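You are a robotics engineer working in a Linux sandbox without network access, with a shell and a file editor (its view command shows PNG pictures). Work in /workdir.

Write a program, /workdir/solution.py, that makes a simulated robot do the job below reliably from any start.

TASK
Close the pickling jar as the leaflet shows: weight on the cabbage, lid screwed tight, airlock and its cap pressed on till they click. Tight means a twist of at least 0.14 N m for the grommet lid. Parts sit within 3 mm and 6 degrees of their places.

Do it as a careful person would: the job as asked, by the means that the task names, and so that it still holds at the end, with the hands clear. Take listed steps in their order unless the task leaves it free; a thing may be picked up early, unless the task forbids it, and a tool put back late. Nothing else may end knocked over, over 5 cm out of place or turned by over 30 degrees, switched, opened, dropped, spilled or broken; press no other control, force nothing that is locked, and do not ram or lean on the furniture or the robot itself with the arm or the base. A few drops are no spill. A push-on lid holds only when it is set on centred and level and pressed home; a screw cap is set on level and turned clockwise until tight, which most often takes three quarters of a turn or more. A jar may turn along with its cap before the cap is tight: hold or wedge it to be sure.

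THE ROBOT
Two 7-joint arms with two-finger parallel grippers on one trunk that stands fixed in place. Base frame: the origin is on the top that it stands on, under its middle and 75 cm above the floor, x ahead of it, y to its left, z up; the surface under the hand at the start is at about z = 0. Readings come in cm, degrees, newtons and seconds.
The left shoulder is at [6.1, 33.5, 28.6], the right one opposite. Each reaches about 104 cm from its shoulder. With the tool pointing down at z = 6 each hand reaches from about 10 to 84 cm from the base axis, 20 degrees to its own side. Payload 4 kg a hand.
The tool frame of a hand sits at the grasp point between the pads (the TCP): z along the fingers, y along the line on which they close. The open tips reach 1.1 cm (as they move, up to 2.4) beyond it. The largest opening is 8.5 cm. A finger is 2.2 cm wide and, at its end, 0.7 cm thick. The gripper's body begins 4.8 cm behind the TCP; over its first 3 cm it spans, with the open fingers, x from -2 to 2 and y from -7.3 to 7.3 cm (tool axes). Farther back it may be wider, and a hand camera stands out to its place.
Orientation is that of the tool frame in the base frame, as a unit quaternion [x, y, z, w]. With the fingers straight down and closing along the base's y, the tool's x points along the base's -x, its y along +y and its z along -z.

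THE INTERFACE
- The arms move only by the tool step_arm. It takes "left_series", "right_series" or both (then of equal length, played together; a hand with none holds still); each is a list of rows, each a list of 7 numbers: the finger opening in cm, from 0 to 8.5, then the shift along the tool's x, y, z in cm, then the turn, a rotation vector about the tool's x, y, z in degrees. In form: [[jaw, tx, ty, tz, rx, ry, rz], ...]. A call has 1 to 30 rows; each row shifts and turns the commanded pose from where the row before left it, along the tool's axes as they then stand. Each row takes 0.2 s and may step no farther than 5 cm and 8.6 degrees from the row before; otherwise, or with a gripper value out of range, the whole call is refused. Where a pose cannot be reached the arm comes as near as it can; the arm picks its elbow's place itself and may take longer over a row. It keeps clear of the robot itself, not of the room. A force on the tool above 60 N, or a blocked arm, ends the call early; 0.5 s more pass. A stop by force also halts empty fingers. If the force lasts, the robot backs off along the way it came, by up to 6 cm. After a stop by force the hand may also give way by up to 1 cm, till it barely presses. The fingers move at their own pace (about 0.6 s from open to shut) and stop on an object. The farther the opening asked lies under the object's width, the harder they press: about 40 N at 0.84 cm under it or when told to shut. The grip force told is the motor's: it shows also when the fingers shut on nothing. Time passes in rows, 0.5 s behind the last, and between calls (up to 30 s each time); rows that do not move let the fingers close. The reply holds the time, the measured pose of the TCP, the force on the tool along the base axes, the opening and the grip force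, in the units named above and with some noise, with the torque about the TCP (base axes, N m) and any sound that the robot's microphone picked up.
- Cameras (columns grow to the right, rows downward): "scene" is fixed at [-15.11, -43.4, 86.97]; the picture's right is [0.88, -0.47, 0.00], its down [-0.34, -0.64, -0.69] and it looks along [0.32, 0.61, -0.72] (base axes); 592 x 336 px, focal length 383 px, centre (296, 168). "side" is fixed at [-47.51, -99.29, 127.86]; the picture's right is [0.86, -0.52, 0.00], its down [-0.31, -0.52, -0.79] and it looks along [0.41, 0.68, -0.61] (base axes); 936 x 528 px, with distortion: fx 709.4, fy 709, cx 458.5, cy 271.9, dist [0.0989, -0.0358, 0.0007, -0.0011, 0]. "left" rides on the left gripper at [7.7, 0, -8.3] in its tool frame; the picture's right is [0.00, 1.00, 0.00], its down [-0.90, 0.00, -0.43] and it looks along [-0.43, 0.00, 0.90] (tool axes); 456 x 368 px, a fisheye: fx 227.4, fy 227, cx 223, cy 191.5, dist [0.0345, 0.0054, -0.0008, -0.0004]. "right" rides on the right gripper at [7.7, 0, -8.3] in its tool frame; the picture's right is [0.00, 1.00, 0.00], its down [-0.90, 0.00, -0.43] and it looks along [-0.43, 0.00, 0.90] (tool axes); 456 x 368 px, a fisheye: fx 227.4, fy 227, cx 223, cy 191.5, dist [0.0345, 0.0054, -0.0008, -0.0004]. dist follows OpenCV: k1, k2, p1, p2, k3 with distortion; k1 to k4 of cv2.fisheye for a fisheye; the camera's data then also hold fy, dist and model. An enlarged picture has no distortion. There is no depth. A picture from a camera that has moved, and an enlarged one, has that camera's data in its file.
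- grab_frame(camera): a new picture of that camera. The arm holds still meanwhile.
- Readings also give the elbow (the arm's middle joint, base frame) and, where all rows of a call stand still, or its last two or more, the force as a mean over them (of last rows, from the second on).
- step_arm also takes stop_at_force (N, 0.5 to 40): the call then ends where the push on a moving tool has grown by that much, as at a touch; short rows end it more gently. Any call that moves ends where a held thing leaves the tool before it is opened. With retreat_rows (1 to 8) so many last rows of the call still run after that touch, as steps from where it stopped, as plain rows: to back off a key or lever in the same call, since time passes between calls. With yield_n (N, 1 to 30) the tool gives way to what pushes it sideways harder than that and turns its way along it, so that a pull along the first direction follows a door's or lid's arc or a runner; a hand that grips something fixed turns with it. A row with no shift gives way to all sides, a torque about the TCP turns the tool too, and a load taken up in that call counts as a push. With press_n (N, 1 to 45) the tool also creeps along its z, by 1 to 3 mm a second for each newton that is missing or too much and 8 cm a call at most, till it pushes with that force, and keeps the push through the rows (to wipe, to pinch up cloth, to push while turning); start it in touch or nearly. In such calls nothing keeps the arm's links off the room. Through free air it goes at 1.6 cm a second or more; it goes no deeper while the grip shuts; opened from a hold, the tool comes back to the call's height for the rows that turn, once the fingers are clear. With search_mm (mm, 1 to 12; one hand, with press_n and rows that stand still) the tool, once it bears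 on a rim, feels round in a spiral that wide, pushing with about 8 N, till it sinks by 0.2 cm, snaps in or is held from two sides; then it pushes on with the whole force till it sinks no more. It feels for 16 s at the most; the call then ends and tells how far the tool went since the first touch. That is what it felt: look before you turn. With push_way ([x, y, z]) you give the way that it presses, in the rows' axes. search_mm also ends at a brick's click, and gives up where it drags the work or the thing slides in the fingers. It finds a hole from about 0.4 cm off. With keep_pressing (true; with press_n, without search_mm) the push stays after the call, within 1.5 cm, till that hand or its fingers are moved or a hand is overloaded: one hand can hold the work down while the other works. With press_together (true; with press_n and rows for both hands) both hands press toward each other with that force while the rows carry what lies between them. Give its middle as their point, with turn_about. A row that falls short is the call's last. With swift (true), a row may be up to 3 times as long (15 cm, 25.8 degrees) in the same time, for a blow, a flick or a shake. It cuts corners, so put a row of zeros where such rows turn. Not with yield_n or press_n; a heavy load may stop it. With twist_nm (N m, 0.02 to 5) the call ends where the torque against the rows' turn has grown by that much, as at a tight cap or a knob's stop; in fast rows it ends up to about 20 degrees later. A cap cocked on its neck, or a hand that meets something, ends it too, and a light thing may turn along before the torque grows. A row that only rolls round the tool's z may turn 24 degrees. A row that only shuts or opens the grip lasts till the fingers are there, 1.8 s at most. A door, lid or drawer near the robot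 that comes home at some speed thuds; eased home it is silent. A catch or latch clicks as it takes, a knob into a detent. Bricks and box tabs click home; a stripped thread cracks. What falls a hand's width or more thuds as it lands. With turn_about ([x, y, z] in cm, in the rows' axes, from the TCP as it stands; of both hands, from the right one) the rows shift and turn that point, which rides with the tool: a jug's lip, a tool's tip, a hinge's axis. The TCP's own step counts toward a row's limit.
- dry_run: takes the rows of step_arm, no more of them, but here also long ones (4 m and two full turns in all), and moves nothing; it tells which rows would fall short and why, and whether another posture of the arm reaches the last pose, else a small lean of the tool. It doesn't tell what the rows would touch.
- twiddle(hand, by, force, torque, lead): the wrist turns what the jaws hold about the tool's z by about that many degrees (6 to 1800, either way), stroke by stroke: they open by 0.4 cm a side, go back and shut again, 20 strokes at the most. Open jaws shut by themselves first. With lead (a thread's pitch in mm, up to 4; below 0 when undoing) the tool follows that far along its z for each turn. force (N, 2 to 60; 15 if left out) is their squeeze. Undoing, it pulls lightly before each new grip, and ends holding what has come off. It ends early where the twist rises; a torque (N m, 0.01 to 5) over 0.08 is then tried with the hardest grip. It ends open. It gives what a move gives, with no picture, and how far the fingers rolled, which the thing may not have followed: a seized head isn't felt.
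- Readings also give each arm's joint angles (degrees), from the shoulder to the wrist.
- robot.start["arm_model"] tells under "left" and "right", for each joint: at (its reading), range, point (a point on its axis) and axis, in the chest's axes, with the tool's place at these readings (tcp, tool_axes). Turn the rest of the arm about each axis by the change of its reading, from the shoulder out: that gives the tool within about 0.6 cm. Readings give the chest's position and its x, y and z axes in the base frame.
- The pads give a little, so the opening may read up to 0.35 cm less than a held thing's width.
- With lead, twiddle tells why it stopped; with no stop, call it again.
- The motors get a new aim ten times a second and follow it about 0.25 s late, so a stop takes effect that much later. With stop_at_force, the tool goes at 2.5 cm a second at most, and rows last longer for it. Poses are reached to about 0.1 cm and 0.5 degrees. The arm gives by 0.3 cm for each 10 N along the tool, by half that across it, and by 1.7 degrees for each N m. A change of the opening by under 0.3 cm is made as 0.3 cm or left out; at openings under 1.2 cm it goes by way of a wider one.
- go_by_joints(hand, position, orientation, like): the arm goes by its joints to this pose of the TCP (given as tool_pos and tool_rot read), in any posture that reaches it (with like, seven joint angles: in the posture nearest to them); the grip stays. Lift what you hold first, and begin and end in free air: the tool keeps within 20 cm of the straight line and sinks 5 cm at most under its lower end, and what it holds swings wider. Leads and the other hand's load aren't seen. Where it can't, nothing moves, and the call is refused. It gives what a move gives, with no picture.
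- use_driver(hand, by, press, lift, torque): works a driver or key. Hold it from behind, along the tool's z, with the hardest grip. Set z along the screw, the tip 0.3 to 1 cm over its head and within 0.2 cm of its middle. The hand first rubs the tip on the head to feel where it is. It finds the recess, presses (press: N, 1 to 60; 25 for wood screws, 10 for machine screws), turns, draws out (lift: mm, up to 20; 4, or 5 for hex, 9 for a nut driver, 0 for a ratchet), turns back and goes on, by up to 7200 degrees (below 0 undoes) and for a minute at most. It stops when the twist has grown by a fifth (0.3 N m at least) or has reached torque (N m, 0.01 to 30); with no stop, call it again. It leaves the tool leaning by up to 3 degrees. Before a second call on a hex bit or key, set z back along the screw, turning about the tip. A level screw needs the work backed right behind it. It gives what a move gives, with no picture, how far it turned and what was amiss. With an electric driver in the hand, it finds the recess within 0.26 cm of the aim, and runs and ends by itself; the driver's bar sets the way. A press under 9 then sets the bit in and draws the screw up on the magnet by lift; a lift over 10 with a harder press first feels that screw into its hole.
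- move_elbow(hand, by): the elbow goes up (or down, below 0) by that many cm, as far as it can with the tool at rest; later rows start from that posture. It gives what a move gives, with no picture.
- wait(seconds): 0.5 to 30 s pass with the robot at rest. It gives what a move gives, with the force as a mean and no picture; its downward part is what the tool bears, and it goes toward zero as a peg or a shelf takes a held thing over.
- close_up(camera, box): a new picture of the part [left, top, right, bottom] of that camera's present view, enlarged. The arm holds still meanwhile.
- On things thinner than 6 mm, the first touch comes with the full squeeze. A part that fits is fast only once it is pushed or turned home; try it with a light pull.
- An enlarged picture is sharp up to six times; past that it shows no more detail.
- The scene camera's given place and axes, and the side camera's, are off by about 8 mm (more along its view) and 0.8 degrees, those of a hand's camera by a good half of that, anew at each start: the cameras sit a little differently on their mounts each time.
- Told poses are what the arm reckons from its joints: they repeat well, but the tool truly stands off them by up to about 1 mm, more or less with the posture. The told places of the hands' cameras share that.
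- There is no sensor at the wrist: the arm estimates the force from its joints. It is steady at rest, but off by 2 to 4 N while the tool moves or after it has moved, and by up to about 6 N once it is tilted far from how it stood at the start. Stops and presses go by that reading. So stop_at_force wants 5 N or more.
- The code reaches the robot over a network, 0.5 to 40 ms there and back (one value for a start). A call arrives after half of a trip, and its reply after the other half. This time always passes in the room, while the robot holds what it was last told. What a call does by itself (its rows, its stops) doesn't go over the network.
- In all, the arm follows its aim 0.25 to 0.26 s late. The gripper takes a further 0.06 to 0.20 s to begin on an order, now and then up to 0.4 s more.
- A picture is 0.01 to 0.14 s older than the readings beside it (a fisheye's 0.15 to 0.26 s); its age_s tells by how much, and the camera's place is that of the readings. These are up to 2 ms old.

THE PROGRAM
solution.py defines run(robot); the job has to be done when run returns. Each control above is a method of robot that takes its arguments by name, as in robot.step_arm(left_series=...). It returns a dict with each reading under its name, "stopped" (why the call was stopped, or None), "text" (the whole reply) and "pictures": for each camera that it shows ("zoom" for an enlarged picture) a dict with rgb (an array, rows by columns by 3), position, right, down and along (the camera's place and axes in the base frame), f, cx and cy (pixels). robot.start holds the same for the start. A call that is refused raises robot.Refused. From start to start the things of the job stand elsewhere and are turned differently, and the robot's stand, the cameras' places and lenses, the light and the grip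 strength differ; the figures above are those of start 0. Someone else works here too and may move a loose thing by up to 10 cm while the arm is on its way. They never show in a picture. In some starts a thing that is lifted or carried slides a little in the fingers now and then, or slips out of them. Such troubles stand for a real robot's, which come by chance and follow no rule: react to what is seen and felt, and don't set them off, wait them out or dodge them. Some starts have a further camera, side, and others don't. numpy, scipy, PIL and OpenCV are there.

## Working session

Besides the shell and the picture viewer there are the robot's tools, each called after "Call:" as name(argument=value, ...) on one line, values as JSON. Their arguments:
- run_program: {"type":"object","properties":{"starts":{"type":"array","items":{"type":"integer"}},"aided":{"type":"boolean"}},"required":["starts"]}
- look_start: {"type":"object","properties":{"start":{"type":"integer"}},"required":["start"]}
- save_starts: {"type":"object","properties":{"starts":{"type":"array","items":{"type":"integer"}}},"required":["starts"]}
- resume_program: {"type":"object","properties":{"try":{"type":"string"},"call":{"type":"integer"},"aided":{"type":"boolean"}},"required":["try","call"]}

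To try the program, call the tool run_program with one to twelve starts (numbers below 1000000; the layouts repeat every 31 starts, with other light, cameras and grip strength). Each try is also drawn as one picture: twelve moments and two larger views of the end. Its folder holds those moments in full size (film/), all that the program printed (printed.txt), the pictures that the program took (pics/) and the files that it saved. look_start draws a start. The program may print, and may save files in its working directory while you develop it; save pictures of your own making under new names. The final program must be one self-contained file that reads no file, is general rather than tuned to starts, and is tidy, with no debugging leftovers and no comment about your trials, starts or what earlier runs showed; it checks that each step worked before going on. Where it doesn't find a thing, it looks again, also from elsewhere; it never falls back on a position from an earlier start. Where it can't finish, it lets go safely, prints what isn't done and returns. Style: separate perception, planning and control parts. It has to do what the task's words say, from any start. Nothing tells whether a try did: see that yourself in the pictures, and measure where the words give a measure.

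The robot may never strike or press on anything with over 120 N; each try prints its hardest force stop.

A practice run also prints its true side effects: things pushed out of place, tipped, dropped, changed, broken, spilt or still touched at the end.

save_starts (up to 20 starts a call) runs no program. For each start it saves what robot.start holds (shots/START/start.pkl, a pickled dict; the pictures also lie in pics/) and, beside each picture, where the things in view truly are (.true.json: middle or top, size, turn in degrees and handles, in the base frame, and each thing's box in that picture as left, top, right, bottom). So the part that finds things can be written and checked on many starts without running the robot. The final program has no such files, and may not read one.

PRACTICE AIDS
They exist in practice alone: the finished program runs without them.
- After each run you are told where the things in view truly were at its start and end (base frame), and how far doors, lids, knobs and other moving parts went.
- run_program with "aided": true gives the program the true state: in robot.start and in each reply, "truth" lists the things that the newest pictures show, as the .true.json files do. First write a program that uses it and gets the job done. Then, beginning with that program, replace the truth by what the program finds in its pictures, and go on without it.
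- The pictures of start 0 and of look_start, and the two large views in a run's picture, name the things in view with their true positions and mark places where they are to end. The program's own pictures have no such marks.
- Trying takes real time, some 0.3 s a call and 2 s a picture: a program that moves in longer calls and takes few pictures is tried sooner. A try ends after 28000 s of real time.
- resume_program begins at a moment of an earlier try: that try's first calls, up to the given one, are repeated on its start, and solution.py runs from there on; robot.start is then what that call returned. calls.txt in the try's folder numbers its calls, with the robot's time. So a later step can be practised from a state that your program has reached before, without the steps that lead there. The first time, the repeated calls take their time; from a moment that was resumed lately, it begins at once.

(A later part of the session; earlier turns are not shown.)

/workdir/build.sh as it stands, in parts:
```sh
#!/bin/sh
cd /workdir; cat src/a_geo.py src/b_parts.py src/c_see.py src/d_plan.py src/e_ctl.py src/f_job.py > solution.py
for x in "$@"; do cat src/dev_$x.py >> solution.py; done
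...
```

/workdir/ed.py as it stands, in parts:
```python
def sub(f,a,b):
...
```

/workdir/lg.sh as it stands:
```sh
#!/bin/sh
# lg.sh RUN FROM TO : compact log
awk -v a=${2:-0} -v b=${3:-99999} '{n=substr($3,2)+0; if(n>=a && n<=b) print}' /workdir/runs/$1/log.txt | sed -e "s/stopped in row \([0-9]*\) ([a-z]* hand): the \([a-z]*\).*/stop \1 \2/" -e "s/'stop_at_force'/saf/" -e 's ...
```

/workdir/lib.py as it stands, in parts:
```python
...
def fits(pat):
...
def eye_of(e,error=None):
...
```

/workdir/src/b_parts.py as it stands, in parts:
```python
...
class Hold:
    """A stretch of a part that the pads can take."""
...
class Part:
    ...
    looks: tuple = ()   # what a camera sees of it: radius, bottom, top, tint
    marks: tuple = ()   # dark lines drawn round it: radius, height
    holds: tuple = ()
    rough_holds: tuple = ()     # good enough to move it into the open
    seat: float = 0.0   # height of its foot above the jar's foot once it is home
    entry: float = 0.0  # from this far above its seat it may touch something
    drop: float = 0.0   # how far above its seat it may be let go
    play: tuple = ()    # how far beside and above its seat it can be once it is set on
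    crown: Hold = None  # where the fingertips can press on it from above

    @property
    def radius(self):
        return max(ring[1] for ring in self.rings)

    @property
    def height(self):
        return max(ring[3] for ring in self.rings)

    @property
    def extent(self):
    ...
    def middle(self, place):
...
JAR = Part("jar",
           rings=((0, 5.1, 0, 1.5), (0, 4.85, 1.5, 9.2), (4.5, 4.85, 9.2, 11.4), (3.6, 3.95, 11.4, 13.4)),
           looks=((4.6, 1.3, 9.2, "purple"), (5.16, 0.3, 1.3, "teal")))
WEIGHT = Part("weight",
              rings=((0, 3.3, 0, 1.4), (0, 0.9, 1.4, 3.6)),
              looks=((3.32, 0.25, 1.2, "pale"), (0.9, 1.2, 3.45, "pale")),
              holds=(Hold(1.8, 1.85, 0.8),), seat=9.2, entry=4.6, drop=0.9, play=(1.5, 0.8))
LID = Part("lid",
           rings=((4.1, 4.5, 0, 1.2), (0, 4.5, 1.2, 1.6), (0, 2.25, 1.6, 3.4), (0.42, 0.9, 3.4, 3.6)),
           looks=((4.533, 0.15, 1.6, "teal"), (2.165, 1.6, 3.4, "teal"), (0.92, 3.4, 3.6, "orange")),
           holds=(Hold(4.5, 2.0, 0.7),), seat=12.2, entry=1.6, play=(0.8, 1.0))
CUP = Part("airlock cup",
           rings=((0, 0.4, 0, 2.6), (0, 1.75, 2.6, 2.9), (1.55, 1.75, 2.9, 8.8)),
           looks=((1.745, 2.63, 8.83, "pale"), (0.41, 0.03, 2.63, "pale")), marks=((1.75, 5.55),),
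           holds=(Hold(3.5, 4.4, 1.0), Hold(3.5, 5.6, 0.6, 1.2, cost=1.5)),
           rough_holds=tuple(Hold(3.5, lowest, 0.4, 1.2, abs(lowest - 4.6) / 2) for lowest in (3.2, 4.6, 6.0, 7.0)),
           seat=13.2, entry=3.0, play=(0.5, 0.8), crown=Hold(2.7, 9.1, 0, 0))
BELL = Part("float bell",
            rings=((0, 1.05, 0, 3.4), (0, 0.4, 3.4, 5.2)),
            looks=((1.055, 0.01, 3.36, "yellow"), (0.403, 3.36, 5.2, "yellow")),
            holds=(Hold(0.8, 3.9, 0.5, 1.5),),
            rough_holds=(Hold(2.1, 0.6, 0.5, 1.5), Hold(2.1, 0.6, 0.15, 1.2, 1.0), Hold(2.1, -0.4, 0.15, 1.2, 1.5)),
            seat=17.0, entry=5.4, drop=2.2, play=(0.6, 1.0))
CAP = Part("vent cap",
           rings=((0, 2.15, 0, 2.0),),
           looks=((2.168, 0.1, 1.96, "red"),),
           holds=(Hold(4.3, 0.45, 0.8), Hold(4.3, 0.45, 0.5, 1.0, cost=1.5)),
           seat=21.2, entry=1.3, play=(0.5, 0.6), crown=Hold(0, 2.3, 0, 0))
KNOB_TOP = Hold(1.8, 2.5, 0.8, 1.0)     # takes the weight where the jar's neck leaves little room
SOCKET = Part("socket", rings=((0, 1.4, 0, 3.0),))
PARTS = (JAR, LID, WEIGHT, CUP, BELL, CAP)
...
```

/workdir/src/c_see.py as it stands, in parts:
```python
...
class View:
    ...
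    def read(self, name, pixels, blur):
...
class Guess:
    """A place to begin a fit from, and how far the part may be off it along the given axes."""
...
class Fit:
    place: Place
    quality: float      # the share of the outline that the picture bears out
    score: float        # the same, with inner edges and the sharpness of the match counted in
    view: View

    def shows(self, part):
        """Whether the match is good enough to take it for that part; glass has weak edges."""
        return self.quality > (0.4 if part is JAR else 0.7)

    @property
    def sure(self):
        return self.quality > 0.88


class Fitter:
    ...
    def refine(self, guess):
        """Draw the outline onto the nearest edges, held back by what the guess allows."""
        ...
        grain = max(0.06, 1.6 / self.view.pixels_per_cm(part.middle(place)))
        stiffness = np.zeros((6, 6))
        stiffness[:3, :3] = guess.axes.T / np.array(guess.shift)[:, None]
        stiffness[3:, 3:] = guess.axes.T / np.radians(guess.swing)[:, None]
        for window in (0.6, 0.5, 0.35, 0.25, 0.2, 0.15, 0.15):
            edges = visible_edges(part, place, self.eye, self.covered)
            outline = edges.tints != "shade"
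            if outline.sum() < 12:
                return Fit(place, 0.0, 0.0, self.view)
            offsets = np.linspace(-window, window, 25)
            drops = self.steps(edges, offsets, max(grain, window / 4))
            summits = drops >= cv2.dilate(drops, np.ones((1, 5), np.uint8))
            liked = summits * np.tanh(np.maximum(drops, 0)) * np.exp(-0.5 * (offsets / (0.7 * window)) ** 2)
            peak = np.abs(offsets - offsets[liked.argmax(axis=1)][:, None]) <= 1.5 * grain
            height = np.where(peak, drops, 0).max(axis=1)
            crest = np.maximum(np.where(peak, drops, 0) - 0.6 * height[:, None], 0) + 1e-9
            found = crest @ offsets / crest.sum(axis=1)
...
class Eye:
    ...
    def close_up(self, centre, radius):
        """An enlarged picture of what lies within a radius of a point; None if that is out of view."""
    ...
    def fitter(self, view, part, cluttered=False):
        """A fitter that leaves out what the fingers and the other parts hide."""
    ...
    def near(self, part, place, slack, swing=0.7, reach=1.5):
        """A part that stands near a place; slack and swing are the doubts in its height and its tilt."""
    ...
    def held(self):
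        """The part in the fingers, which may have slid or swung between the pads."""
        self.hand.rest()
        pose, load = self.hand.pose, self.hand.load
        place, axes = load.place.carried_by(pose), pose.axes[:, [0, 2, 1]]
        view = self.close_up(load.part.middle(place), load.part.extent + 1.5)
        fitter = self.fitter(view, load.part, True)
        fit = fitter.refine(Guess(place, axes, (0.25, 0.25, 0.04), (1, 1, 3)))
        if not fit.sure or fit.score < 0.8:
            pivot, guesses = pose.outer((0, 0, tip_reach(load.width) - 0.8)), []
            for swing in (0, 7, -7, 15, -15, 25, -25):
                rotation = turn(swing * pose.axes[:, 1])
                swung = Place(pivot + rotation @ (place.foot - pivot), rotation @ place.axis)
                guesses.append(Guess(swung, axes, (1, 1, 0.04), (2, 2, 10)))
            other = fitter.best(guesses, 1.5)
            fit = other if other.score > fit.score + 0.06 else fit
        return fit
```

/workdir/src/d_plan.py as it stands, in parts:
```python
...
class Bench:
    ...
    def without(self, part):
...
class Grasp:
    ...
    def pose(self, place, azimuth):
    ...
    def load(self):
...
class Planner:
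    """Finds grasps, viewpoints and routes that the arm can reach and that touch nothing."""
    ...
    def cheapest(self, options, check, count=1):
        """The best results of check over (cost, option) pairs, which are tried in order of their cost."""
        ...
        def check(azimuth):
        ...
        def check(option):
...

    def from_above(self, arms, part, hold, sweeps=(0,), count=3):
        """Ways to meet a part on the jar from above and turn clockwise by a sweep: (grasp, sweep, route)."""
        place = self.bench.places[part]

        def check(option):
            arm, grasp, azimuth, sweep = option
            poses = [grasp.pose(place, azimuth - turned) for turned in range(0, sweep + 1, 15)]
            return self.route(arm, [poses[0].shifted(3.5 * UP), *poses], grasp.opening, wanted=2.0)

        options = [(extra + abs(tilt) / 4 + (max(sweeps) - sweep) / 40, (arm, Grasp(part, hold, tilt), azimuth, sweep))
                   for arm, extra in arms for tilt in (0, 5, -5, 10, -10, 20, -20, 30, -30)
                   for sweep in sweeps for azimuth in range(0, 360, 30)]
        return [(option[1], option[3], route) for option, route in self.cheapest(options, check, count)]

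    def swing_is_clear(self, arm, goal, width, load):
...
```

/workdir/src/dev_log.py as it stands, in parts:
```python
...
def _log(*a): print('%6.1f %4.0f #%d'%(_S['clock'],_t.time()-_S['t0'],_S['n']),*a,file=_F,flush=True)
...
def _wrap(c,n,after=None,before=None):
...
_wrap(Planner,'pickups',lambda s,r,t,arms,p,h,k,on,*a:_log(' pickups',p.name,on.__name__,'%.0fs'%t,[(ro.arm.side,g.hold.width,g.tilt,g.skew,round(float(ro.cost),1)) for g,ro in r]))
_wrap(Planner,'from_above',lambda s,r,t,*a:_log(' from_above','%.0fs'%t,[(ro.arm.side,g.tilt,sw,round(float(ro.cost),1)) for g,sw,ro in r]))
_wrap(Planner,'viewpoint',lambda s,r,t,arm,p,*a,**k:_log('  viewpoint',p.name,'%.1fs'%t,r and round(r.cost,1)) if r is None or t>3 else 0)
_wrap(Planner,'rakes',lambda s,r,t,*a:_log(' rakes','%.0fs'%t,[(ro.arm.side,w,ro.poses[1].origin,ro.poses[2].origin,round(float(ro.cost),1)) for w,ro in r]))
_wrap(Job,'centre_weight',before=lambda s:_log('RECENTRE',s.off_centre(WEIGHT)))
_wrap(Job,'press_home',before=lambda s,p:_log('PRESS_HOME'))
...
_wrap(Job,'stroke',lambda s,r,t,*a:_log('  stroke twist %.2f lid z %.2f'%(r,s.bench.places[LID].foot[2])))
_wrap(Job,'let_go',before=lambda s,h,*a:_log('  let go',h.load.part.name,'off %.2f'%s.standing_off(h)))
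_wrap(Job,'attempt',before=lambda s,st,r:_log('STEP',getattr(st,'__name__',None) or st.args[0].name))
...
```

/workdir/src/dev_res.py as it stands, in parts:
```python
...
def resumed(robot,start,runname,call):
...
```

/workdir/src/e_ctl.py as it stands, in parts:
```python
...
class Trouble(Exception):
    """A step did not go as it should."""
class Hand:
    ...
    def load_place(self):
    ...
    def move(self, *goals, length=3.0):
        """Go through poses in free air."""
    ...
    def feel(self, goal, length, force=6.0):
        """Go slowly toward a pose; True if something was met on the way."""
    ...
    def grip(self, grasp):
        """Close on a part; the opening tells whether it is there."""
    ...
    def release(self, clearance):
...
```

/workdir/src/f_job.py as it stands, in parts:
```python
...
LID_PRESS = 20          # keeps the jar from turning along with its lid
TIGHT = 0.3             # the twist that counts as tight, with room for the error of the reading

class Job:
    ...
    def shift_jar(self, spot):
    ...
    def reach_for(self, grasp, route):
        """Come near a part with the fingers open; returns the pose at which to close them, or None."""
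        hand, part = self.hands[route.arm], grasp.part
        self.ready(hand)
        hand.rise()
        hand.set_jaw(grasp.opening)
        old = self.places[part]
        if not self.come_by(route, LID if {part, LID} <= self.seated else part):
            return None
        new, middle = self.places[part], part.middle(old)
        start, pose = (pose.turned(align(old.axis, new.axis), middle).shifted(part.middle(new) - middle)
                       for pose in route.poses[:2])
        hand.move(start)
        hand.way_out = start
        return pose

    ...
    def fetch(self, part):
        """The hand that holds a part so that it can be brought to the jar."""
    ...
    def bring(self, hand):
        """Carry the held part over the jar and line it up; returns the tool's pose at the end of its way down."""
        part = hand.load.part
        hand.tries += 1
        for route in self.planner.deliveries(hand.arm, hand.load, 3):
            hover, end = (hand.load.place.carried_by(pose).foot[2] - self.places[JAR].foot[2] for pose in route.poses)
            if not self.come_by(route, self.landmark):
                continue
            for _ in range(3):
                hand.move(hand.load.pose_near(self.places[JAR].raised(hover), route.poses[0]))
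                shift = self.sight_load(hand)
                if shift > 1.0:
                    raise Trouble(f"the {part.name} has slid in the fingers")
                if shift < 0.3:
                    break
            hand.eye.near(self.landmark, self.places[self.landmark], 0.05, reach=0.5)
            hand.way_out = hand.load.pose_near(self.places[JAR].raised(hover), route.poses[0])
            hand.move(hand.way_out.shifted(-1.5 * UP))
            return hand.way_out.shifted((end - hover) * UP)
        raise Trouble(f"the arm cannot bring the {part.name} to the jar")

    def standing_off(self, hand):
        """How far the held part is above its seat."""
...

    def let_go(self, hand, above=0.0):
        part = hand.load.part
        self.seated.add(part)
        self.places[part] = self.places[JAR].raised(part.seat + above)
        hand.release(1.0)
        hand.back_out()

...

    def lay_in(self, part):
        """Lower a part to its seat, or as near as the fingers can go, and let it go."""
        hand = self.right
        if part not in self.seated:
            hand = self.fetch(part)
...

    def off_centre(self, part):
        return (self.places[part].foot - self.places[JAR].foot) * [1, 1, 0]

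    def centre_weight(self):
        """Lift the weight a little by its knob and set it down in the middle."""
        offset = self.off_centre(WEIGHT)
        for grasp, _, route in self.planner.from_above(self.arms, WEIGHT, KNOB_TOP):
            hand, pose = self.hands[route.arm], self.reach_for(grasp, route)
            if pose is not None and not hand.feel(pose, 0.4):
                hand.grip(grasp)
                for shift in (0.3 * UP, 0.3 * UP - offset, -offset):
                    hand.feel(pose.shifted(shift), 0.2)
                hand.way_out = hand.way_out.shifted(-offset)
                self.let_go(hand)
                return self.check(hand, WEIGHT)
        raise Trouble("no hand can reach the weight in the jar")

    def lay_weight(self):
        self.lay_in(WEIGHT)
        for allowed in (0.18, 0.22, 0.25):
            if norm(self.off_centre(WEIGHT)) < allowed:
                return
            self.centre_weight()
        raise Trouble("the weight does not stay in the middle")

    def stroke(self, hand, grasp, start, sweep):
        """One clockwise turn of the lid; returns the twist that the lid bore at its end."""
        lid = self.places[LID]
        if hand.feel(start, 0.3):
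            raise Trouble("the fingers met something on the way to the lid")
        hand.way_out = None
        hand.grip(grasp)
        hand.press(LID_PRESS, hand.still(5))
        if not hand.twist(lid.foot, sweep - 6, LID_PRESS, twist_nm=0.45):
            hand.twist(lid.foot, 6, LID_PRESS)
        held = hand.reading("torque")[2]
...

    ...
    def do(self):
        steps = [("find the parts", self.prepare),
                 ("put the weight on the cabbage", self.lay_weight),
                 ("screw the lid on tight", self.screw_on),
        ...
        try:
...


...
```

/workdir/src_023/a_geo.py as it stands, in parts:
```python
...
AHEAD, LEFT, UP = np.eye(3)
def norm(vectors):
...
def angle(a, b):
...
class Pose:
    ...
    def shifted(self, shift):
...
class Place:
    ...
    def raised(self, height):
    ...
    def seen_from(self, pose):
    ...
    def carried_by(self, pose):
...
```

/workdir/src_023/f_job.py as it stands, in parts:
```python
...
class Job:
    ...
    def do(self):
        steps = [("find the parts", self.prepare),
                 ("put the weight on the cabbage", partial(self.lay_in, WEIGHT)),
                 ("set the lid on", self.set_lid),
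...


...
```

```bash
cd /workdir && ./lg.sh 028_start47 0 999 170; ls runs/028_start47
```

```text
 634.6 682 #6 fit see lid q1.00 s0.81 [ 22.25 -11.52 13.3 ] t0.3 err [ 0.05 -0.01 0. ] true tilt 0 offjar [0. 0.] r [52, -8, -1, 107, 0, 80, -7]
 634.6 683 #7 fit see float bell q0.99 s0.78 [ 22.41 -11.53 18.12] t0.2 err [ 0.01 -0.03 0.02] true tilt 0 offjar [0.2 0. ] r [52, -8, -1, 107, 0, 80, -7]
 634.6 683 #7 checked float bell [ 0.16 -0.01 0. ]
 634.6 683 #7 from_above 0s [('right', 0, 90, 0.0), ('right', 0, 90, 0.1), ('right', 0, 90, 0.3)]
 641.6 690 #14 fit see lid q1.00 s0.88 [ 22.23 -11.51 13.29] t0.1 err [ 0.03 -0.01 -0.01] true tilt 0 offjar [0. 0.] r [56, -8, -1, 123, 0, 65, -28]
 649.0 698 #17 step 22 {saf: 6.0} [22.23, -11.47, 25.47] F [-1.6, -0.1, 0.4] T 0.06 w 2.69 ['stop 22 force
 650.2 701 #18 step 3 {saf: 6.0} [22.23, -11.49, 25.47] F [-2.1, -0.5, 0.2] T -0.12 w 2.69 ['stop 3 force
 650.2 701 #18 touch [ 22.23 -11.49 25.47] [ 22.23 -11.51 25.85] [-2.1 -0.5 0.2]
 651.9 703 #20 at [-0.01 0.02 -0.04] [-1.9 -0.1 -0.6]
 653.6 705 #22 at [-0.05 -0.06 -0.01] [-1.7 0.1 -0.6]
 655.9 709 #24 shut 0.0 [-0.05 -0.02 0.11] [-1.7 0.1 2.5]
 655.9 710 #25 fit see float bell q0.75 s0.41 [ 22.24 -11.5 18.12] t0.5 err [-0.15 -0.02 0.02] true tilt 5 offjar [0.2 0. ] r [54, -2, 1, 118, 0, 64, -23]
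 655.9 711 #26 fit see float bell q0.00 s0.00 [ 21.55 -12.26 20.97] t19.3 err [-0.42 -0.01 2.72] true tilt 5 offjar [0.2 0. ] r [54, -2, 1, 118, 0, 64, -23]
 658.4 717 #29 fit see float bell q0.87 s0.57 [ 22.49 -11.56 18.11] t0.8 err [0.02 0.01 0.01] true tilt 1 offjar [ 0.3 -0.1] r [54, -2, 1, 118, 0, 64, -23]
 663.2 722 #32 at [-0.02 0.02 0.02] [-0.8 -1.2 1.8]
 664.9 723 #34 at [-0.02 -0.01 0. ] [-0.7 -1.6 2.3]
 667.2 728 #36 shut 0.0 [0.01 0. 0.07] [-0.8 -0.2 4.5]
 667.2 729 #37 fit see float bell q0.95 s0.83 [ 22.36 -11.59 18.12] t0.2 err [-0.03 0.01 0.02] true tilt 1 offjar [ 0.2 -0.1] r [49, -2, -3, 118, 0, 64, -112]
 669.5 734 #40 fit see float bell q0.87 s0.58 [ 22.39 -11.66 18.12] t0.8 err [-0.08 -0.05 0.02] true tilt 1 offjar [ 0.3 -0.1] r [49, -2, -3, 118, 0, 63, -112]
 679.3 744 #47 fit see lid q1.00 s0.82 [ 22.23 -11.48 13.31] t0.3 err [0.04 0.02 0.01] true tilt 0 offjar [0. 0.] r [55, -8, 1, 107, 0, 80, -8]
 679.3 745 #48 fit see float bell q0.99 s0.80 [ 22.43 -11.6 18.12] t0.2 err [0.03 0. 0.02] true tilt 0 offjar [ 0.2 -0.1] r [55, -8, 1, 107, 0, 80, -8]
 679.3 745 #48 checked float bell [ 0.2 -0.12 0. ]
calls.txt
film
film.png
fit006_see_lid.jpg
fit007_see_bell.jpg
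fit014_see_lid.jpg
fit025_see_bell.jpg
fit026_see_bell.jpg
fit029_see_bell.jpg
fit037_see_bell.jpg
fit040_see_bell.jpg
fit047_see_lid.jpg
fit048_see_bell.jpg
log.txt
pics
printed.txt
solution.py
```

```bash
cd /workdir && python3 mont.py v/a.png 3 1 runs/028_start47/fit007_see_bell.jpg runs/028_start47/fit025_see_bell.jpg runs/028_start47/fit037_see_bell.jpg runs/026_start47/fit319_held_bell.jpg runs/026_start47/fit327_held_bell.jpg runs/026_start12/fit273_held_bell.jpg; ls runs/028_start47/pics | head -30
```

```text
384_zoom.json
384_zoom.png
391_zoom.json
391_zoom.png
392_zoom.json
392_zoom.png
399_zoom.json
399_zoom.png
410_zoom.json
410_zoom.png
411_zoom.json
411_zoom.png
414_zoom.json
414_zoom.png
423_zoom.json
423_zoom.png
426_zoom.json
426_zoom.png
433_zoom.json
433_zoom.png
434_zoom.json
434_zoom.png
```

View /workdir/v/a.png

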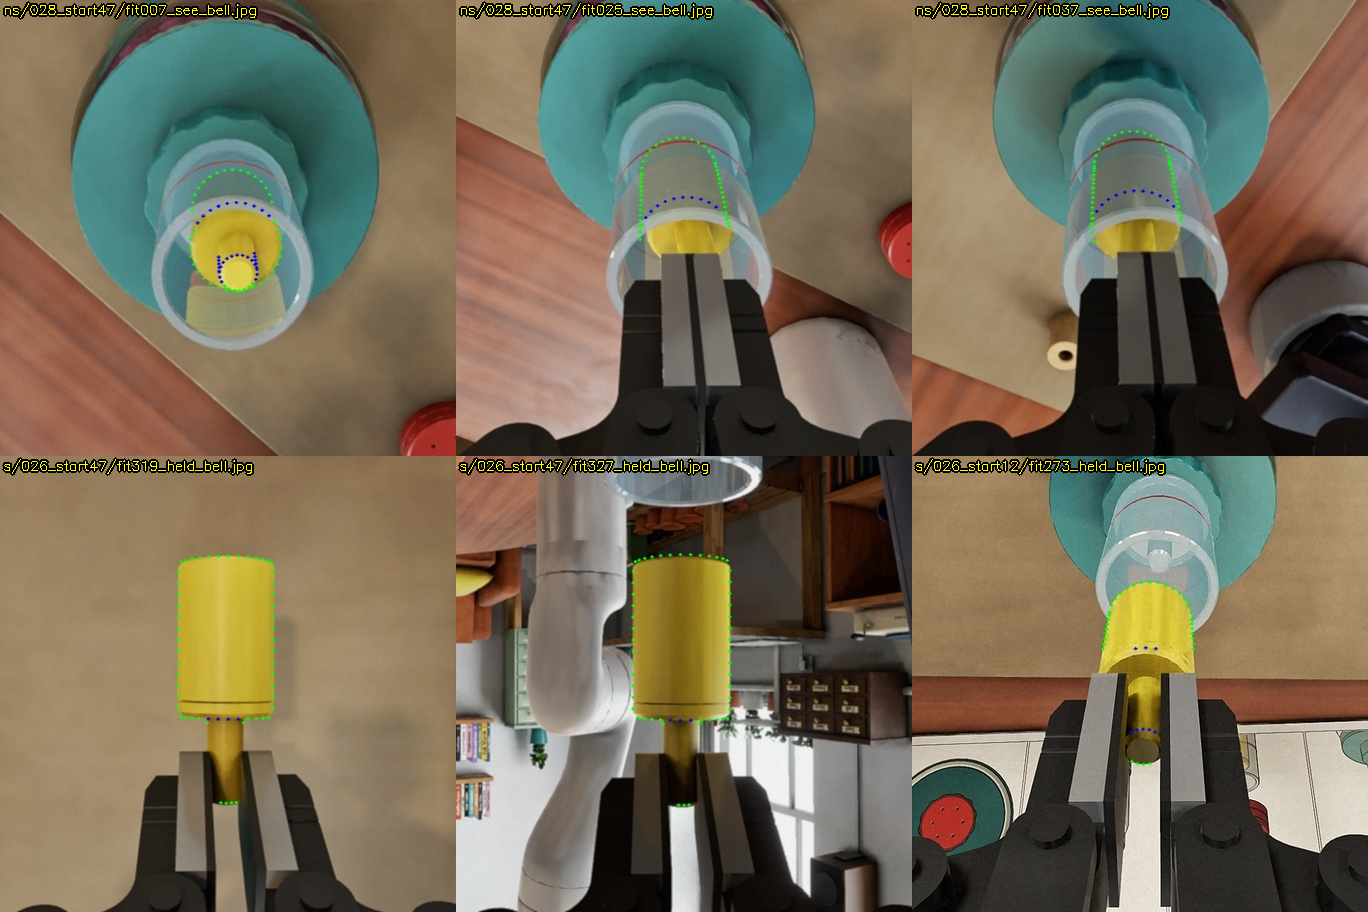

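```bash
cd /workdir && for s in 3 45 47 11 15 12; do echo "== $s"; ./lg.sh 026_start$s 0 9999 125 | grep -A1 "fit held" | grep "fit see" | cut -d' ' -f4- ; done; ls runs/026_start{3,45,47,11,15,12}/fit*see_jar.jpg | tr '\n' ' '
```

```text
== 3
#82 fit see jar q0.89 s0.71 [22.03 1.94 1.12] t0.4 err [ 0.06 -0.03 0.02] true tilt 0 r [52, 18, -18, 106, 7, 57, 
#116 fit see jar q0.91 s0.75 [22.05 1.98 1.13] t0.3 err [0.04 0.01 0.03] true tilt 0 r [60, 16, -6, 108, 2, 55, 33
#199 fit see lid q1.00 s0.90 [22.16 2.02 13.32] t0.0 err [0.06 0.02 0.02] true tilt 0 offjar [0. 0.] r [11, 38, -2
#261 fit see lid q1.00 s0.81 [22.18 1.93 13.31] t0.2 err [ 0.08 -0.07 0.01] true tilt 0 offjar [0. 0.] r [58, 11, 
#295 fit see lid q1.00 s0.83 [22.15 1.95 13.3 ] t0.1 err [ 0.05 -0.05 0. ] true tilt 0 offjar [0. 0.] r [66, 15, -
== 45
#129 fit see jar q0.89 s0.74 [21.95 2.06 1.13] t0.3 err [-0.05 0.09 0.03] true tilt 0 r [61, 14, -1, 111, -5, 51, 
#163 fit see jar q0.84 s0.67 [21.9 2.03 1.12] t0.3 err [-0.14 0.04 0.02] true tilt 0 r [66, 17, 1, 106, -1, 57, 11
#265 fit see lid q0.00 s0.00 [21.95 2.23 13.31] t0.0 err [-0.05 0.03 0.01] true tilt 0 offjar [0. 0.] r [-7, 38, -
#358 fit see lid q0.00 s0.00 [21.99 2.34 13.31] t0.0 err [-0.01 0.14 0.01] true tilt 0 offjar [0. 0.] r [14, 24, 0
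#392 fit see lid q1.00 s0.76 [21.99 2.27 13.3 ] t0.2 err [-0.01 0.08 -0. ] true tilt 0 offjar [0. 0.] r [71, 12, 8
== 47
#83 fit see jar q0.86 s0.68 [ 22.09 -11.71 1.12] t0.1 err [ 0. -0.01 0.02] true tilt 0 r [36, 3, -18, 124, 2, 53, 
#117 fit see jar q0.93 s0.71 [ 22.08 -11.68 1.13] t0.2 err [-0.01 0.04 0.03] true tilt 0 r [48, 2, -5, 125, 0, 53,
#211 fit see lid q1.00 s0.63 [ 22.17 -11.54 13.32] t0.0 err [-0.03 -0.04 0.02] true tilt 0 offjar [0. 0.] r [99, 4
#328 fit see lid q1.00 s0.83 [ 22.21 -11.42 13.32] t0.2 err [0.02 0.07 0.02] true tilt 0 offjar [0. 0.] r [24, 17,
#362 fit see lid q1.00 s0.80 [ 22.24 -11.49 13.29] t0.1 err [ 0.04 0.01 -0.01] true tilt 0 offjar [0. 0.] r [16, 3
== 11
#87 fit see jar q0.92 s0.72 [ 26.9 -33.03 1.12] t0.2 err [-0.1 -0.01 0.02] true tilt 0 r [-21, -6, -18, 132, -3, 5
#121 fit see jar q0.94 s0.74 [ 26.9 -32.98 1.13] t0.2 err [-0.1 0.04 0.03] true tilt 0 r [7, -6, 7, 133, 0, 53, 10
#224 fit see lid q1.00 s0.88 [ 27. -32.92 13.33] t0.0 err [0. 0.08 0.03] true tilt 0 offjar [0. 0.] r [66, 51, 3, 
#312 fit see lid q0.00 s0.00 [ 26.92 -32.98 13.32] t0.0 err [0.02 0.02 0.02] true tilt 0 offjar [0. 0.] l [25, 73,
#353 fit see lid q1.00 s0.99 [ 26.99 -32.96 13.32] t0.0 err [0.09 0.04 0.02] true tilt 0 offjar [0. 0.] r [4, 0, -
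== 15
#83 fit see jar q0.94 s0.77 [26.91 6.96 1.13] t0.4 err [-0.08 0. 0.03] true tilt 0 r [56, 25, -10, 94, 5, 61, 13]
#117 fit see jar q0.90 s0.73 [26.93 6.94 1.13] t0.4 err [-0.07 -0.02 0.03] true tilt 0 r [51, 25, -16, 94, 7, 61, 
#199 fit see lid q1.00 s0.88 [27.02 7.1 13.32] t0.0 err [ 0.02 -0.1 0.02] true tilt 0 offjar [0. 0.] r [15, 43, -6
#262 fit see lid q0.00 s0.00 [27.05 7.15 13.32] t0.0 err [ 0.05 -0.05 0.02] true tilt 0 offjar [0. 0.] r [43, 37, 
#296 fit see lid q1.00 s0.75 [26.95 7.21 13.32] t0.2 err [-0.05 0.02 0.02] true tilt 0 offjar [0. 0.] r [58, 21, -
== 12
#83 fit see jar q0.91 s0.73 [22.04 -3.07 1.13] t0.3 err [ 0.06 -0.05 0.03] true tilt 0 r [53, 12, -10, 114, 3, 54,
#117 fit see jar q0.86 s0.66 [22.05 -3.03 1.13] t0.2 err [ 0.05 -0.01 0.03] true tilt 0 r [54, 12, -10, 114, 2, 54
#234 fit see lid q0.00 s0.00 [22.05 -2.99 13.32] t0.0 err [ 0.05 -0.09 0.02] true tilt 0 offjar [0. 0.] r [2, 50, 
#274 fit see lid q1.00 s0.82 [22.04 -2.96 13.33] t0.2 err [ 0.04 -0.06 0.03] true tilt 0 offjar [0. 0.] r [66, 6, 
#308 fit see lid q1.00 s0.83 [22.06 -2.99 13.31] t0.0 err [ 0.06 -0.09 0.01] true tilt 0 offjar [0. 0.] r [48, 18,
runs/026_start11/fit010_see_jar.jpg runs/026_start11/fit051_see_jar.jpg runs/026_start11/fit063_see_jar.jpg runs/026_start11/fit082_see_jar.jpg runs/026_start11/fit087_see_jar.jpg runs/026_start11/fit097_see_jar.jpg runs/026_start11/fit116_see_jar.jpg runs/026_start11/fit121_see_jar.jpg runs/026_start12/fit010_see_jar.jpg runs/026_start12/fit049_see_jar.jpg runs/026_start12/fit059_see_jar.jpg runs/026_start12/fit078_see_jar.jpg runs/026_start12/fit083_see_jar.jpg runs/026_start12/fit093_see_jar.jpg runs/026_start12/fit112_see_jar.jpg runs/026_start12/fit117_see_jar.jpg runs/026_start15/fit010_see_jar.jpg runs/026_start15/fit049_see_jar.jpg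 runs/026_start15/fit059_see_jar.jpg runs/026_start15/fit078_see_jar.jpg runs/026_start15/fit083_see_jar.jpg runs/026_start15/fit093_see_jar.jpg runs/026_start15/fit112_see_jar.jpg runs/026_start15/fit117_see_jar.jpg runs/026_start3/fit008_see_jar.jpg runs/026_start3/fit047_see_jar.jpg runs/026_start3/fit058_see_jar.jpg runs/026_start3/fit077_see_jar.jpg runs/026_start3/fit082_see_jar.jpg runs/026_start3/fit092_see_jar.jpg runs/026_start3/fit111_see_jar.jpg runs/026_start3/fit116_see_jar.jpg runs/026_start45/fit021_see_jar.jpg runs/026_start45/fit063_see_jar.jpg runs/026_start45/fit073_see_jar.jpg runs/026_start45/fit124_see_jar.jpg runs/026_start45/fit129_see_jar.jpg runs/026_start45/fit139_see_jar.jpg runs/026_start45/fit158_see_jar.jpg runs/026_start45/fit163_see_jar.jpg runs/026_start47/fit010_see_jar.jpg runs/026_start47/fit049_see_jar.jpg runs/026_start47/fit059_see_jar.jpg runs/026_start47/fit078_see_jar.jpg runs/026_start47/fit083_see_jar.jpg runs/026_start47/fit093_see_jar.jpg runs/026_start47/fit112_see_jar.jpg runs/026_start47/fit117_see_jar.jpg 
```

```bash
cd /workdir && cat > t16.py <<'E'
from lib import *
ERR=pickle.load(open('v/err.pkl','rb'))
es=[e for e in itertools.chain(fits('026*'),fits('023*'),fits('02[45]*')) if e['tag']=='held' and e['P'] in(BELL,CUP,CAP) and (e['run'],e['side']) in ERR and e['truth']]
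for P in (BELL,CUP,CAP):
  tot={}
  for e in es:
    if e['P'] is not P: continue
    first=e['Pose'].origin[2]<14;out=''
    for key in ((.25,.25),(.15,.08),(.08,.05)):
        E=eye_of(e,ERR[e['run'],e['side']]);v=E.close_up();pose=E.hand.pose;load=E.hand.load
        if first: tot[key,'p']=load.place
        pl=tot[key,'p'].carried_by(pose);s=key[0] if first else key[1]
        f=E.fitter(v,P,True).refine(Guess(pl,pose.axes[:,[0,2,1]],(s,s,.04),(1,1,3)))
        if f.sure: tot[key,'p']=f.place.seen_from(pose)
        d=(P.middle(tot[key,'p'].carried_by(pose))-e['truth']['centre'])@pose.axes
        if key==(.25,.25): out+=' prior %s'%((P.middle(pl)-e['truth']['centre'])@pose.axes)
        out+=' | q%.2f %s'%(f.quality,d);tot.setdefault(key,[]).append(d) if f.sure else 0
    if P is BELL: print(e['run'],e['n'],'first' if first else 'hover','tilt%3.0f'%angle(load.place.axis,-UP),out)
  for key in ((.25,.25),(.15,.08),(.08,.05)): print(P.name,key,len(tot[key]),np.mean(tot[key],0),np.std(tot[key],0))
E
python3 t16.py
```

```text
026s11 303 first tilt107  prior [-0.05  0.07 -0.02] | q1.00 [-0.06  0.11 -0.03] | q1.00 [-0.06  0.11 -0.03] | q1.00 [-0.06  0.11 -0.02]
026s11 312 hover tilt109  prior [-0.09  0.03  0.02] | q1.00 [-0.1   0.03  0.08] | q1.00 [-0.09  0.03  0.04] | q1.00 [-0.09  0.03  0.04]
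026s12 265 first tilt  0  prior [ 0.   -0.01  0.01] | q1.00 [-0.03  0.02 -0.07] | q1.00 [-0.04  0.02 -0.05] | q1.00 [-0.05  0.02 -0.03]
026s12 273 hover tilt  1  prior [-0.08 -0.03 -0.07] | q1.00 [-0.07 -0.05 -0.06] | q1.00 [-0.08 -0.05 -0.04] | q1.00 [-0.09 -0.05 -0.02]
026s15 253 first tilt 81  prior [0.05 0.   0.01] | q1.00 [ 0.01 -0.    0.07] | q1.00 [ 0.02 -0.    0.05] | q1.00 [ 0.03 -0.    0.02]
026s15 262 hover tilt 79  prior [ 0.08 -0.    0.06] | q0.79 [ 0.08 -0.    0.06] | q0.80 [ 0.08 -0.    0.04] | q0.79 [ 0.1  -0.    0.01]
026s3 252 first tilt  0  prior [-0.04  0.04 -0.03] | q1.00 [-0.04  0.06 -0.06] | q1.00 [-0.05  0.05 -0.05] | q1.00 [-0.05  0.05 -0.04]
026s3 260 hover tilt  1  prior [-0.02 -0.02  0.  ] | q1.00 [ 0.01 -0.   -0.01] | q1.00 [-0.01 -0.    0.01] | q1.00 [-0.02 -0.    0.02]
026s45 342 first tilt 73  prior [ 0.09  0.01 -0.05] | q1.00 [-0.    0.02  0.09] | q1.00 [0.02 0.02 0.05] | q1.00 [ 0.05  0.02 -0.01]
026s45 358 hover tilt 73  prior [-0.07  0.03  0.2 ] | q0.98 [-0.09  0.04  0.26] | q0.98 [-0.06  0.04  0.18] | q0.98 [-0.03  0.04  0.11]
026s47 319 first tilt 65  prior [0.07 0.04 0.01] | q1.00 [0.   0.07 0.1 ] | q1.00 [0.01 0.07 0.08] | q1.00 [0.03 0.07 0.04]
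026s47 327 hover tilt 63  prior [-0.04  0.07  0.1 ] | q1.00 [ 0.01  0.08 -0.  ] | q1.00 [-0.02  0.08  0.05] | q1.00 [-0.01  0.08  0.02]
023s44 275 first tilt 90  prior [-0.09  0.11 -0.08] | q0.00 [-0.09  0.11 -0.08] | q0.00 [-0.09  0.11 -0.08] | q0.00 [-0.09  0.11 -0.08]
023s44 319 first tilt 90  prior [-0.03  0.   -0.06] | q0.00 [-0.03  0.   -0.06] | q0.00 [-0.03  0.   -0.06] | q0.00 [-0.03  0.   -0.06]
023s44 328 hover tilt 90  prior [ 0.24 -0.05 -0.05] | q0.00 [ 0.24 -0.05 -0.05] | q0.00 [ 0.24 -0.05 -0.05] | q0.00 [ 0.24 -0.05 -0.05]
023s45 267 first tilt 90  prior [ 0.05  0.06 -0.09] | q0.98 [-0.02  0.03  0.19] | q0.98 [0.   0.02 0.11] | q1.00 [ 0.03  0.02 -0.01]
023s8 242 first tilt  0  prior [-0.05  0.01 -0.03] | q1.00 [0.   0.   0.01] | q1.00 [0. 0. 0.] | q1.00 [ 0.  0. -0.]
023s8 250 hover tilt  1  prior [ 0.06 -0.02 -0.  ] | q1.00 [ 0.07 -0.03 -0.01] | q1.00 [ 0.07 -0.03 -0.01] | q1.00 [ 0.07 -0.03 -0.01]
023s9 268 first tilt 27  prior [ 0.04 -0.01 -0.12] | q0.98 [ 0.11  0.06 -0.02] | q0.98 [ 0.12  0.06 -0.05] | q1.00 [ 0.09  0.06 -0.09]
023s9 276 hover tilt 25  prior [0.13 0.08 0.02] | q1.00 [0.12 0.07 0.03] | q1.00 [0.13 0.07 0.  ] | q1.00 [ 0.11  0.07 -0.04]
float bell (0.25, 0.25) 16 [-0.01  0.03  0.04] [0.06 0.04 0.09]
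float bell (0.15, 0.08) 16 [-0.    0.03  0.02] [0.06 0.04 0.06]
float bell (0.08, 0.05) 16 [ 0.    0.03 -0.  ] [0.06 0.04 0.04]
airlock cup (0.25, 0.25) 31 [-0.04  0.02 -0.06] [0.07 0.04 0.06]
airlock cup (0.15, 0.08) 29 [-0.04  0.02 -0.04] [0.06 0.04 0.04]
airlock cup (0.08, 0.05) 30 [-0.04  0.03 -0.03] [0.05 0.04 0.04]
vent cap (0.25, 0.25) 18 [-0.07 -0.01  0.05] [0.06 0.03 0.06]
vent cap (0.15, 0.08) 18 [-0.07 -0.01  0.06] [0.05 0.03 0.04]
vent cap (0.08, 0.05) 18 [-0.06 -0.    0.05] [0.05 0.03 0.05]
```

```bash
cd /workdir && python3 - <<'E'
import ed
ed.sub('b_parts.py','''    crown: Hold = None  # where the fingertips can press on it from above
''','''    crown: Hold = None  # where the fingertips can press on it from above
    knob: Hold = None   # where they can take it again once it lies in its place
''')
ed.sub('b_parts.py','seat=9.2, entry=4.6, drop=0.9, play=(1.5, 0.8))','seat=9.2, entry=4.6, drop=0.9, play=(1.5, 0.8), knob=Hold(1.8, 2.5, 0.8, 1.0))')
ed.sub('b_parts.py','seat=17.0, entry=5.4, drop=2.2, play=(0.6, 1.0))','seat=17.0, entry=5.4, drop=2.2, play=(0.7, 1.0), knob=Hold(0.8, 4.65, 1.1, 0.5))')
ed.sub('b_parts.py','''KNOB_TOP = Hold(1.8, 2.5, 0.8, 1.0)     # takes the weight where the jar's neck leaves little room
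''','')
ed.sub('d_plan.py','''    def from_above(self, arms, part, hold, sweeps=(0,), count=3):''','''    def from_above(self, arms, part, hold, sweeps=(0,), tilts=(0, 5, 10, 20, 30), azimuths=range(0, 360, 30)):''')
ed.sub('d_plan.py','''                   for arm, extra in arms for tilt in (0, 5, -5, 10, -10, 20, -20, 30, -30)
                   for sweep in sweeps for azimuth in range(0, 360, 30)]
        return [(option[1], option[3], route) for option, route in self.cheapest(options, check, count)]
''','''                   for arm, extra in arms for tilt in {*tilts, *(-tilt for tilt in tilts)}
                   for sweep in sweeps for azimuth in azimuths]
        return [(option[1], option[3], route) for option, route in self.cheapest(options, check, 3)]

    def regrips(self, arms, part):
        """Ways to take a part that lies off centre by its knob. The cup has room for a corner of the pads only."""
        if part is WEIGHT:
            return self.from_above(arms, part, part.knob)
        offset = self.bench.places[part].foot - self.bench.places[JAR].foot
        azimuths = np.degrees(np.arctan2(offset[1], offset[0])) + np.array([0, 180, 15, -15, 165, -165])
        return Planner(self.bench.without(CUP)).from_above(arms, part, part.knob, tilts=(45,), azimuths=azimuths)
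''')
ed.sub('c_see.py','''    view: View

    def shows''','''    view: View          # None if the part was out of view

    def shows''')
ed.sub('c_see.py','return Fit(place, 0.0, 0.0, self.view)','return Fit(place, 0.0, 0.0, None)')
ed.sub('c_see.py','''        fit = fitter.refine(Guess(place, axes, (0.25, 0.25, 0.04), (1, 1, 3)))
''','''        fit = fitter.refine(Guess(place, axes, (0.25, 0.25, 0.04), (1, 1, 3)))
        if norm(load.part.middle(fit.place) - load.part.middle(place)) < 0.3:   # no slide: the grip tells more
            fit = fitter.refine(Guess(place, axes, (0.07, 0.07, 0.04), (1, 1, 3)))
''')
ed.sub('f_job.py','LID if {part, LID} <= self.seated else part','self.landmark if part in self.seated else part')
ed.sub('f_job.py','''            hand.eye.near(self.landmark, self.places[self.landmark], 0.05, reach=0.5)
''','''            self.confirm_jar(hand)
''')
ed.sub('f_job.py','''    @property
    def landmark(self):''','''    def confirm_jar(self, hand):
        """See, past a load that hangs over it, that the jar is still there."""
        expected = self.places[self.landmark]
        fit = hand.eye.near(self.landmark, expected, 0.05, reach=0.5)
        if fit.view and (fit.quality < 0.4 or norm(fit.place.foot - expected.foot) > 0.5):
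            raise Trouble("the jar is not where it was seen")
        if fit.sure and self.landmark is LID:
            self.shift_jar(fit.place.foot)

    @property
    def landmark(self):''')
ed.sub('f_job.py','''    def let_go(self, hand, above=0.0):''','''    def let_go(self, hand, above=0.0, clearance=1.0):''')
ed.sub('f_job.py','''        self.places[part] = self.places[JAR].raised(part.seat + above)
        hand.release(1.0)''','''        self.places[part] = self.places[JAR].raised(part.seat + above)
        hand.release(clearance)''')
s=open('src/f_job.py').read()
a=s.index('    def lay_in(self, part):');b=s.index('    def stroke(self')
s=s[:a]+'''    def off_centre(self, part):
        return (self.places[part].foot - self.places[JAR].foot) * [1, 1, 0]

    def centre(self, part):
        """Lift a part a little by its knob and set it down in the middle."""
        offset = self.off_centre(part)
        for grasp, _, route in self.planner.regrips(self.arms, part):
            hand, pose = self.hands[route.arm], self.reach_for(grasp, route)
            if pose is not None:
                hand.move(hand.way_out.shifted(offset))
                hand.feel(pose.shifted(offset), 0.3)
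                hand.grip(grasp)
                for shift in (offset + 0.3 * UP, 0.3 * UP, 0.05 * UP):
                    hand.feel(pose.shifted(shift), 0.2)
                self.let_go(hand, clearance=grasp.hold.play)
                return self.check(hand, part)
        raise Trouble(f"no hand can reach the {part.name} in its place")

    def lay_in(self, part):
        """Lower a part to its seat, or as near as the fingers can go, let it go and see that it lies in the middle."""
        hand = self.right
        if part not in self.seated:
            hand = self.fetch(part)
            pose = self.bring(hand)
            if hand.feel(pose, 0.3) and hand.pose.origin[2] > pose.origin[2] + 0.6:
                raise Trouble(f"the {part.name} caught on the way in")
            self.let_go(hand)
        self.check(hand, part)
        for allowed in OFF_CENTRE:
            if norm(self.off_centre(part)) < allowed:
                return
            self.centre(part)
        raise Trouble(f"the {part.name} does not stay in the middle")

'''+s[b:]
s=s.replace('self.lay_weight)','partial(self.lay_in, WEIGHT))')
s=s.replace('''TIGHT = 0.3 ''','''OFF_CENTRE = (0.18, 0.22, 0.25)     # how far a loose part may lie beside the middle, at each look
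TIGHT = 0.3 ''')
open('src/f_job.py','w').write(s)
ed.sub('dev_log.py',"""_wrap(Job,'centre_weight',before=lambda s:_log('RECENTRE',s.off_centre(WEIGHT)))""","""_wrap(Job,'centre',before=lambda s,p:_log('RECENTRE',s.off_centre(p)))""")
ed.sub('dev_log.py',"""before=lambda s,h,*a:_log('  let go',h.load.part.name,'off %.2f'%s.standing_off(h)))""","""before=lambda s,h,*a,**k:_log('  let go',h.load.part.name,'off %.2f'%s.standing_off(h),(h.load_place.foot-s.places[JAR].foot)[:2],'tilt %.1f'%h.load_place.tilt))""")
ed.sub('dev_log.py',"lambda s,r,t,*a:_log(' from_above'","lambda s,r,t,*a,**k:_log(' from_above'")
E
cat > src/dev_x2.py <<'E'

def run(robot):
    try:
        J=resumed(robot,47,'026_start47',339);h=J.right
        J.check(h,BELL)
        J.centre(BELL)
        for o in ((.3,.2,0),(-.3,.25,0)):
            # displace on purpose, then recentre
            off=J.off_centre(BELL);g,_,route=J.planner.regrips(J.arms,BELL)[0];h=J.hands[route.arm];pose=J.reach_for(g,route)
            h.feel(pose.shifted(off),.3);h.grip(g)
            for sh in (off+.5*UP,np.array(o)+.5*UP): h.feel(pose.shifted(sh),.2)
            J.let_go(h,clearance=.5);J.check(h,BELL);J.centre(BELL)
    except Exception:
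        import traceback;_log('CRASH',traceback.format_exc())
E
./build.sh log res x2
```

```text
(no output)
```

Call:
resume_program(try="026_start47", call=340, aided=true)

```text
start 47: the program ran to its end; ended at 750 s after 101 calls; force stops 0; side effects: none; picture: runs/029_start47/film.png
truly, at the start (base frame, cm): pickling jar middle [22.1, -11.7, 7.8], turned -90.0 degrees; pickle weight middle [32.1, -25.3, 2.9], turned 144.0 degrees; float bell middle [8.6, -23.3, 1.0], turned -90.0 degrees; grommet lid middle [24.9, 6.3, 2.9], turned -168.0 degrees; airlock cup middle [27.5, 25.7, 1.8], turned -81.0 degrees; vent cap middle [18.6, -30.9, 2.1], turned -21.0 degrees; bean jug middle [47.0, -42.1, 4.3], turned -90.0 degrees; pickling leaflet middle [53.5, -12.6, 13.3], turned -90.0 degrees; masa ball middle [50.1, 14.9, 3.3]; masa ball middle [59.1, 13.9, 3.3]; pastry board middle [57.0, 25.0, 0.8], turned 180.0 degrees; pastry dough middle [57.1, 29.0, 3.3]; pickling board middle [25.6, -10.6, 2.1], turned -90.0 degrees
truly, at the end (base frame, cm): pickling jar middle [22.2, -11.5, 7.8], turned -94.0 degrees; pickle weight middle [22.3, -11.6, 12.1], turned 140.0 degrees; float bell middle [22.0, -11.3, 20.7], turned -105.0 degrees; grommet lid middle [22.2, -11.5, 15.1], turned 8.0 degrees; airlock cup middle [22.2, -11.5, 18.7], turned 69.0 degrees; vent cap middle [18.6, -30.9, 2.1], turned -21.0 degrees; pickling board middle [25.6, -10.6, 2.1], turned -90.0 degrees; pickling leaflet middle [53.5, -12.6, 13.3], turned -90.0 degrees
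truly, parts that move: cherry stoner plunger slides from 0 (shut) to 34 (open) mm: -0 at the start, -0 to -0 on the way, -0 at the end; nutcracker lever turns from -95 (shut) to 0 (open) degrees: -95 at the start, -95 to -95 on the way, -95 at the end
```

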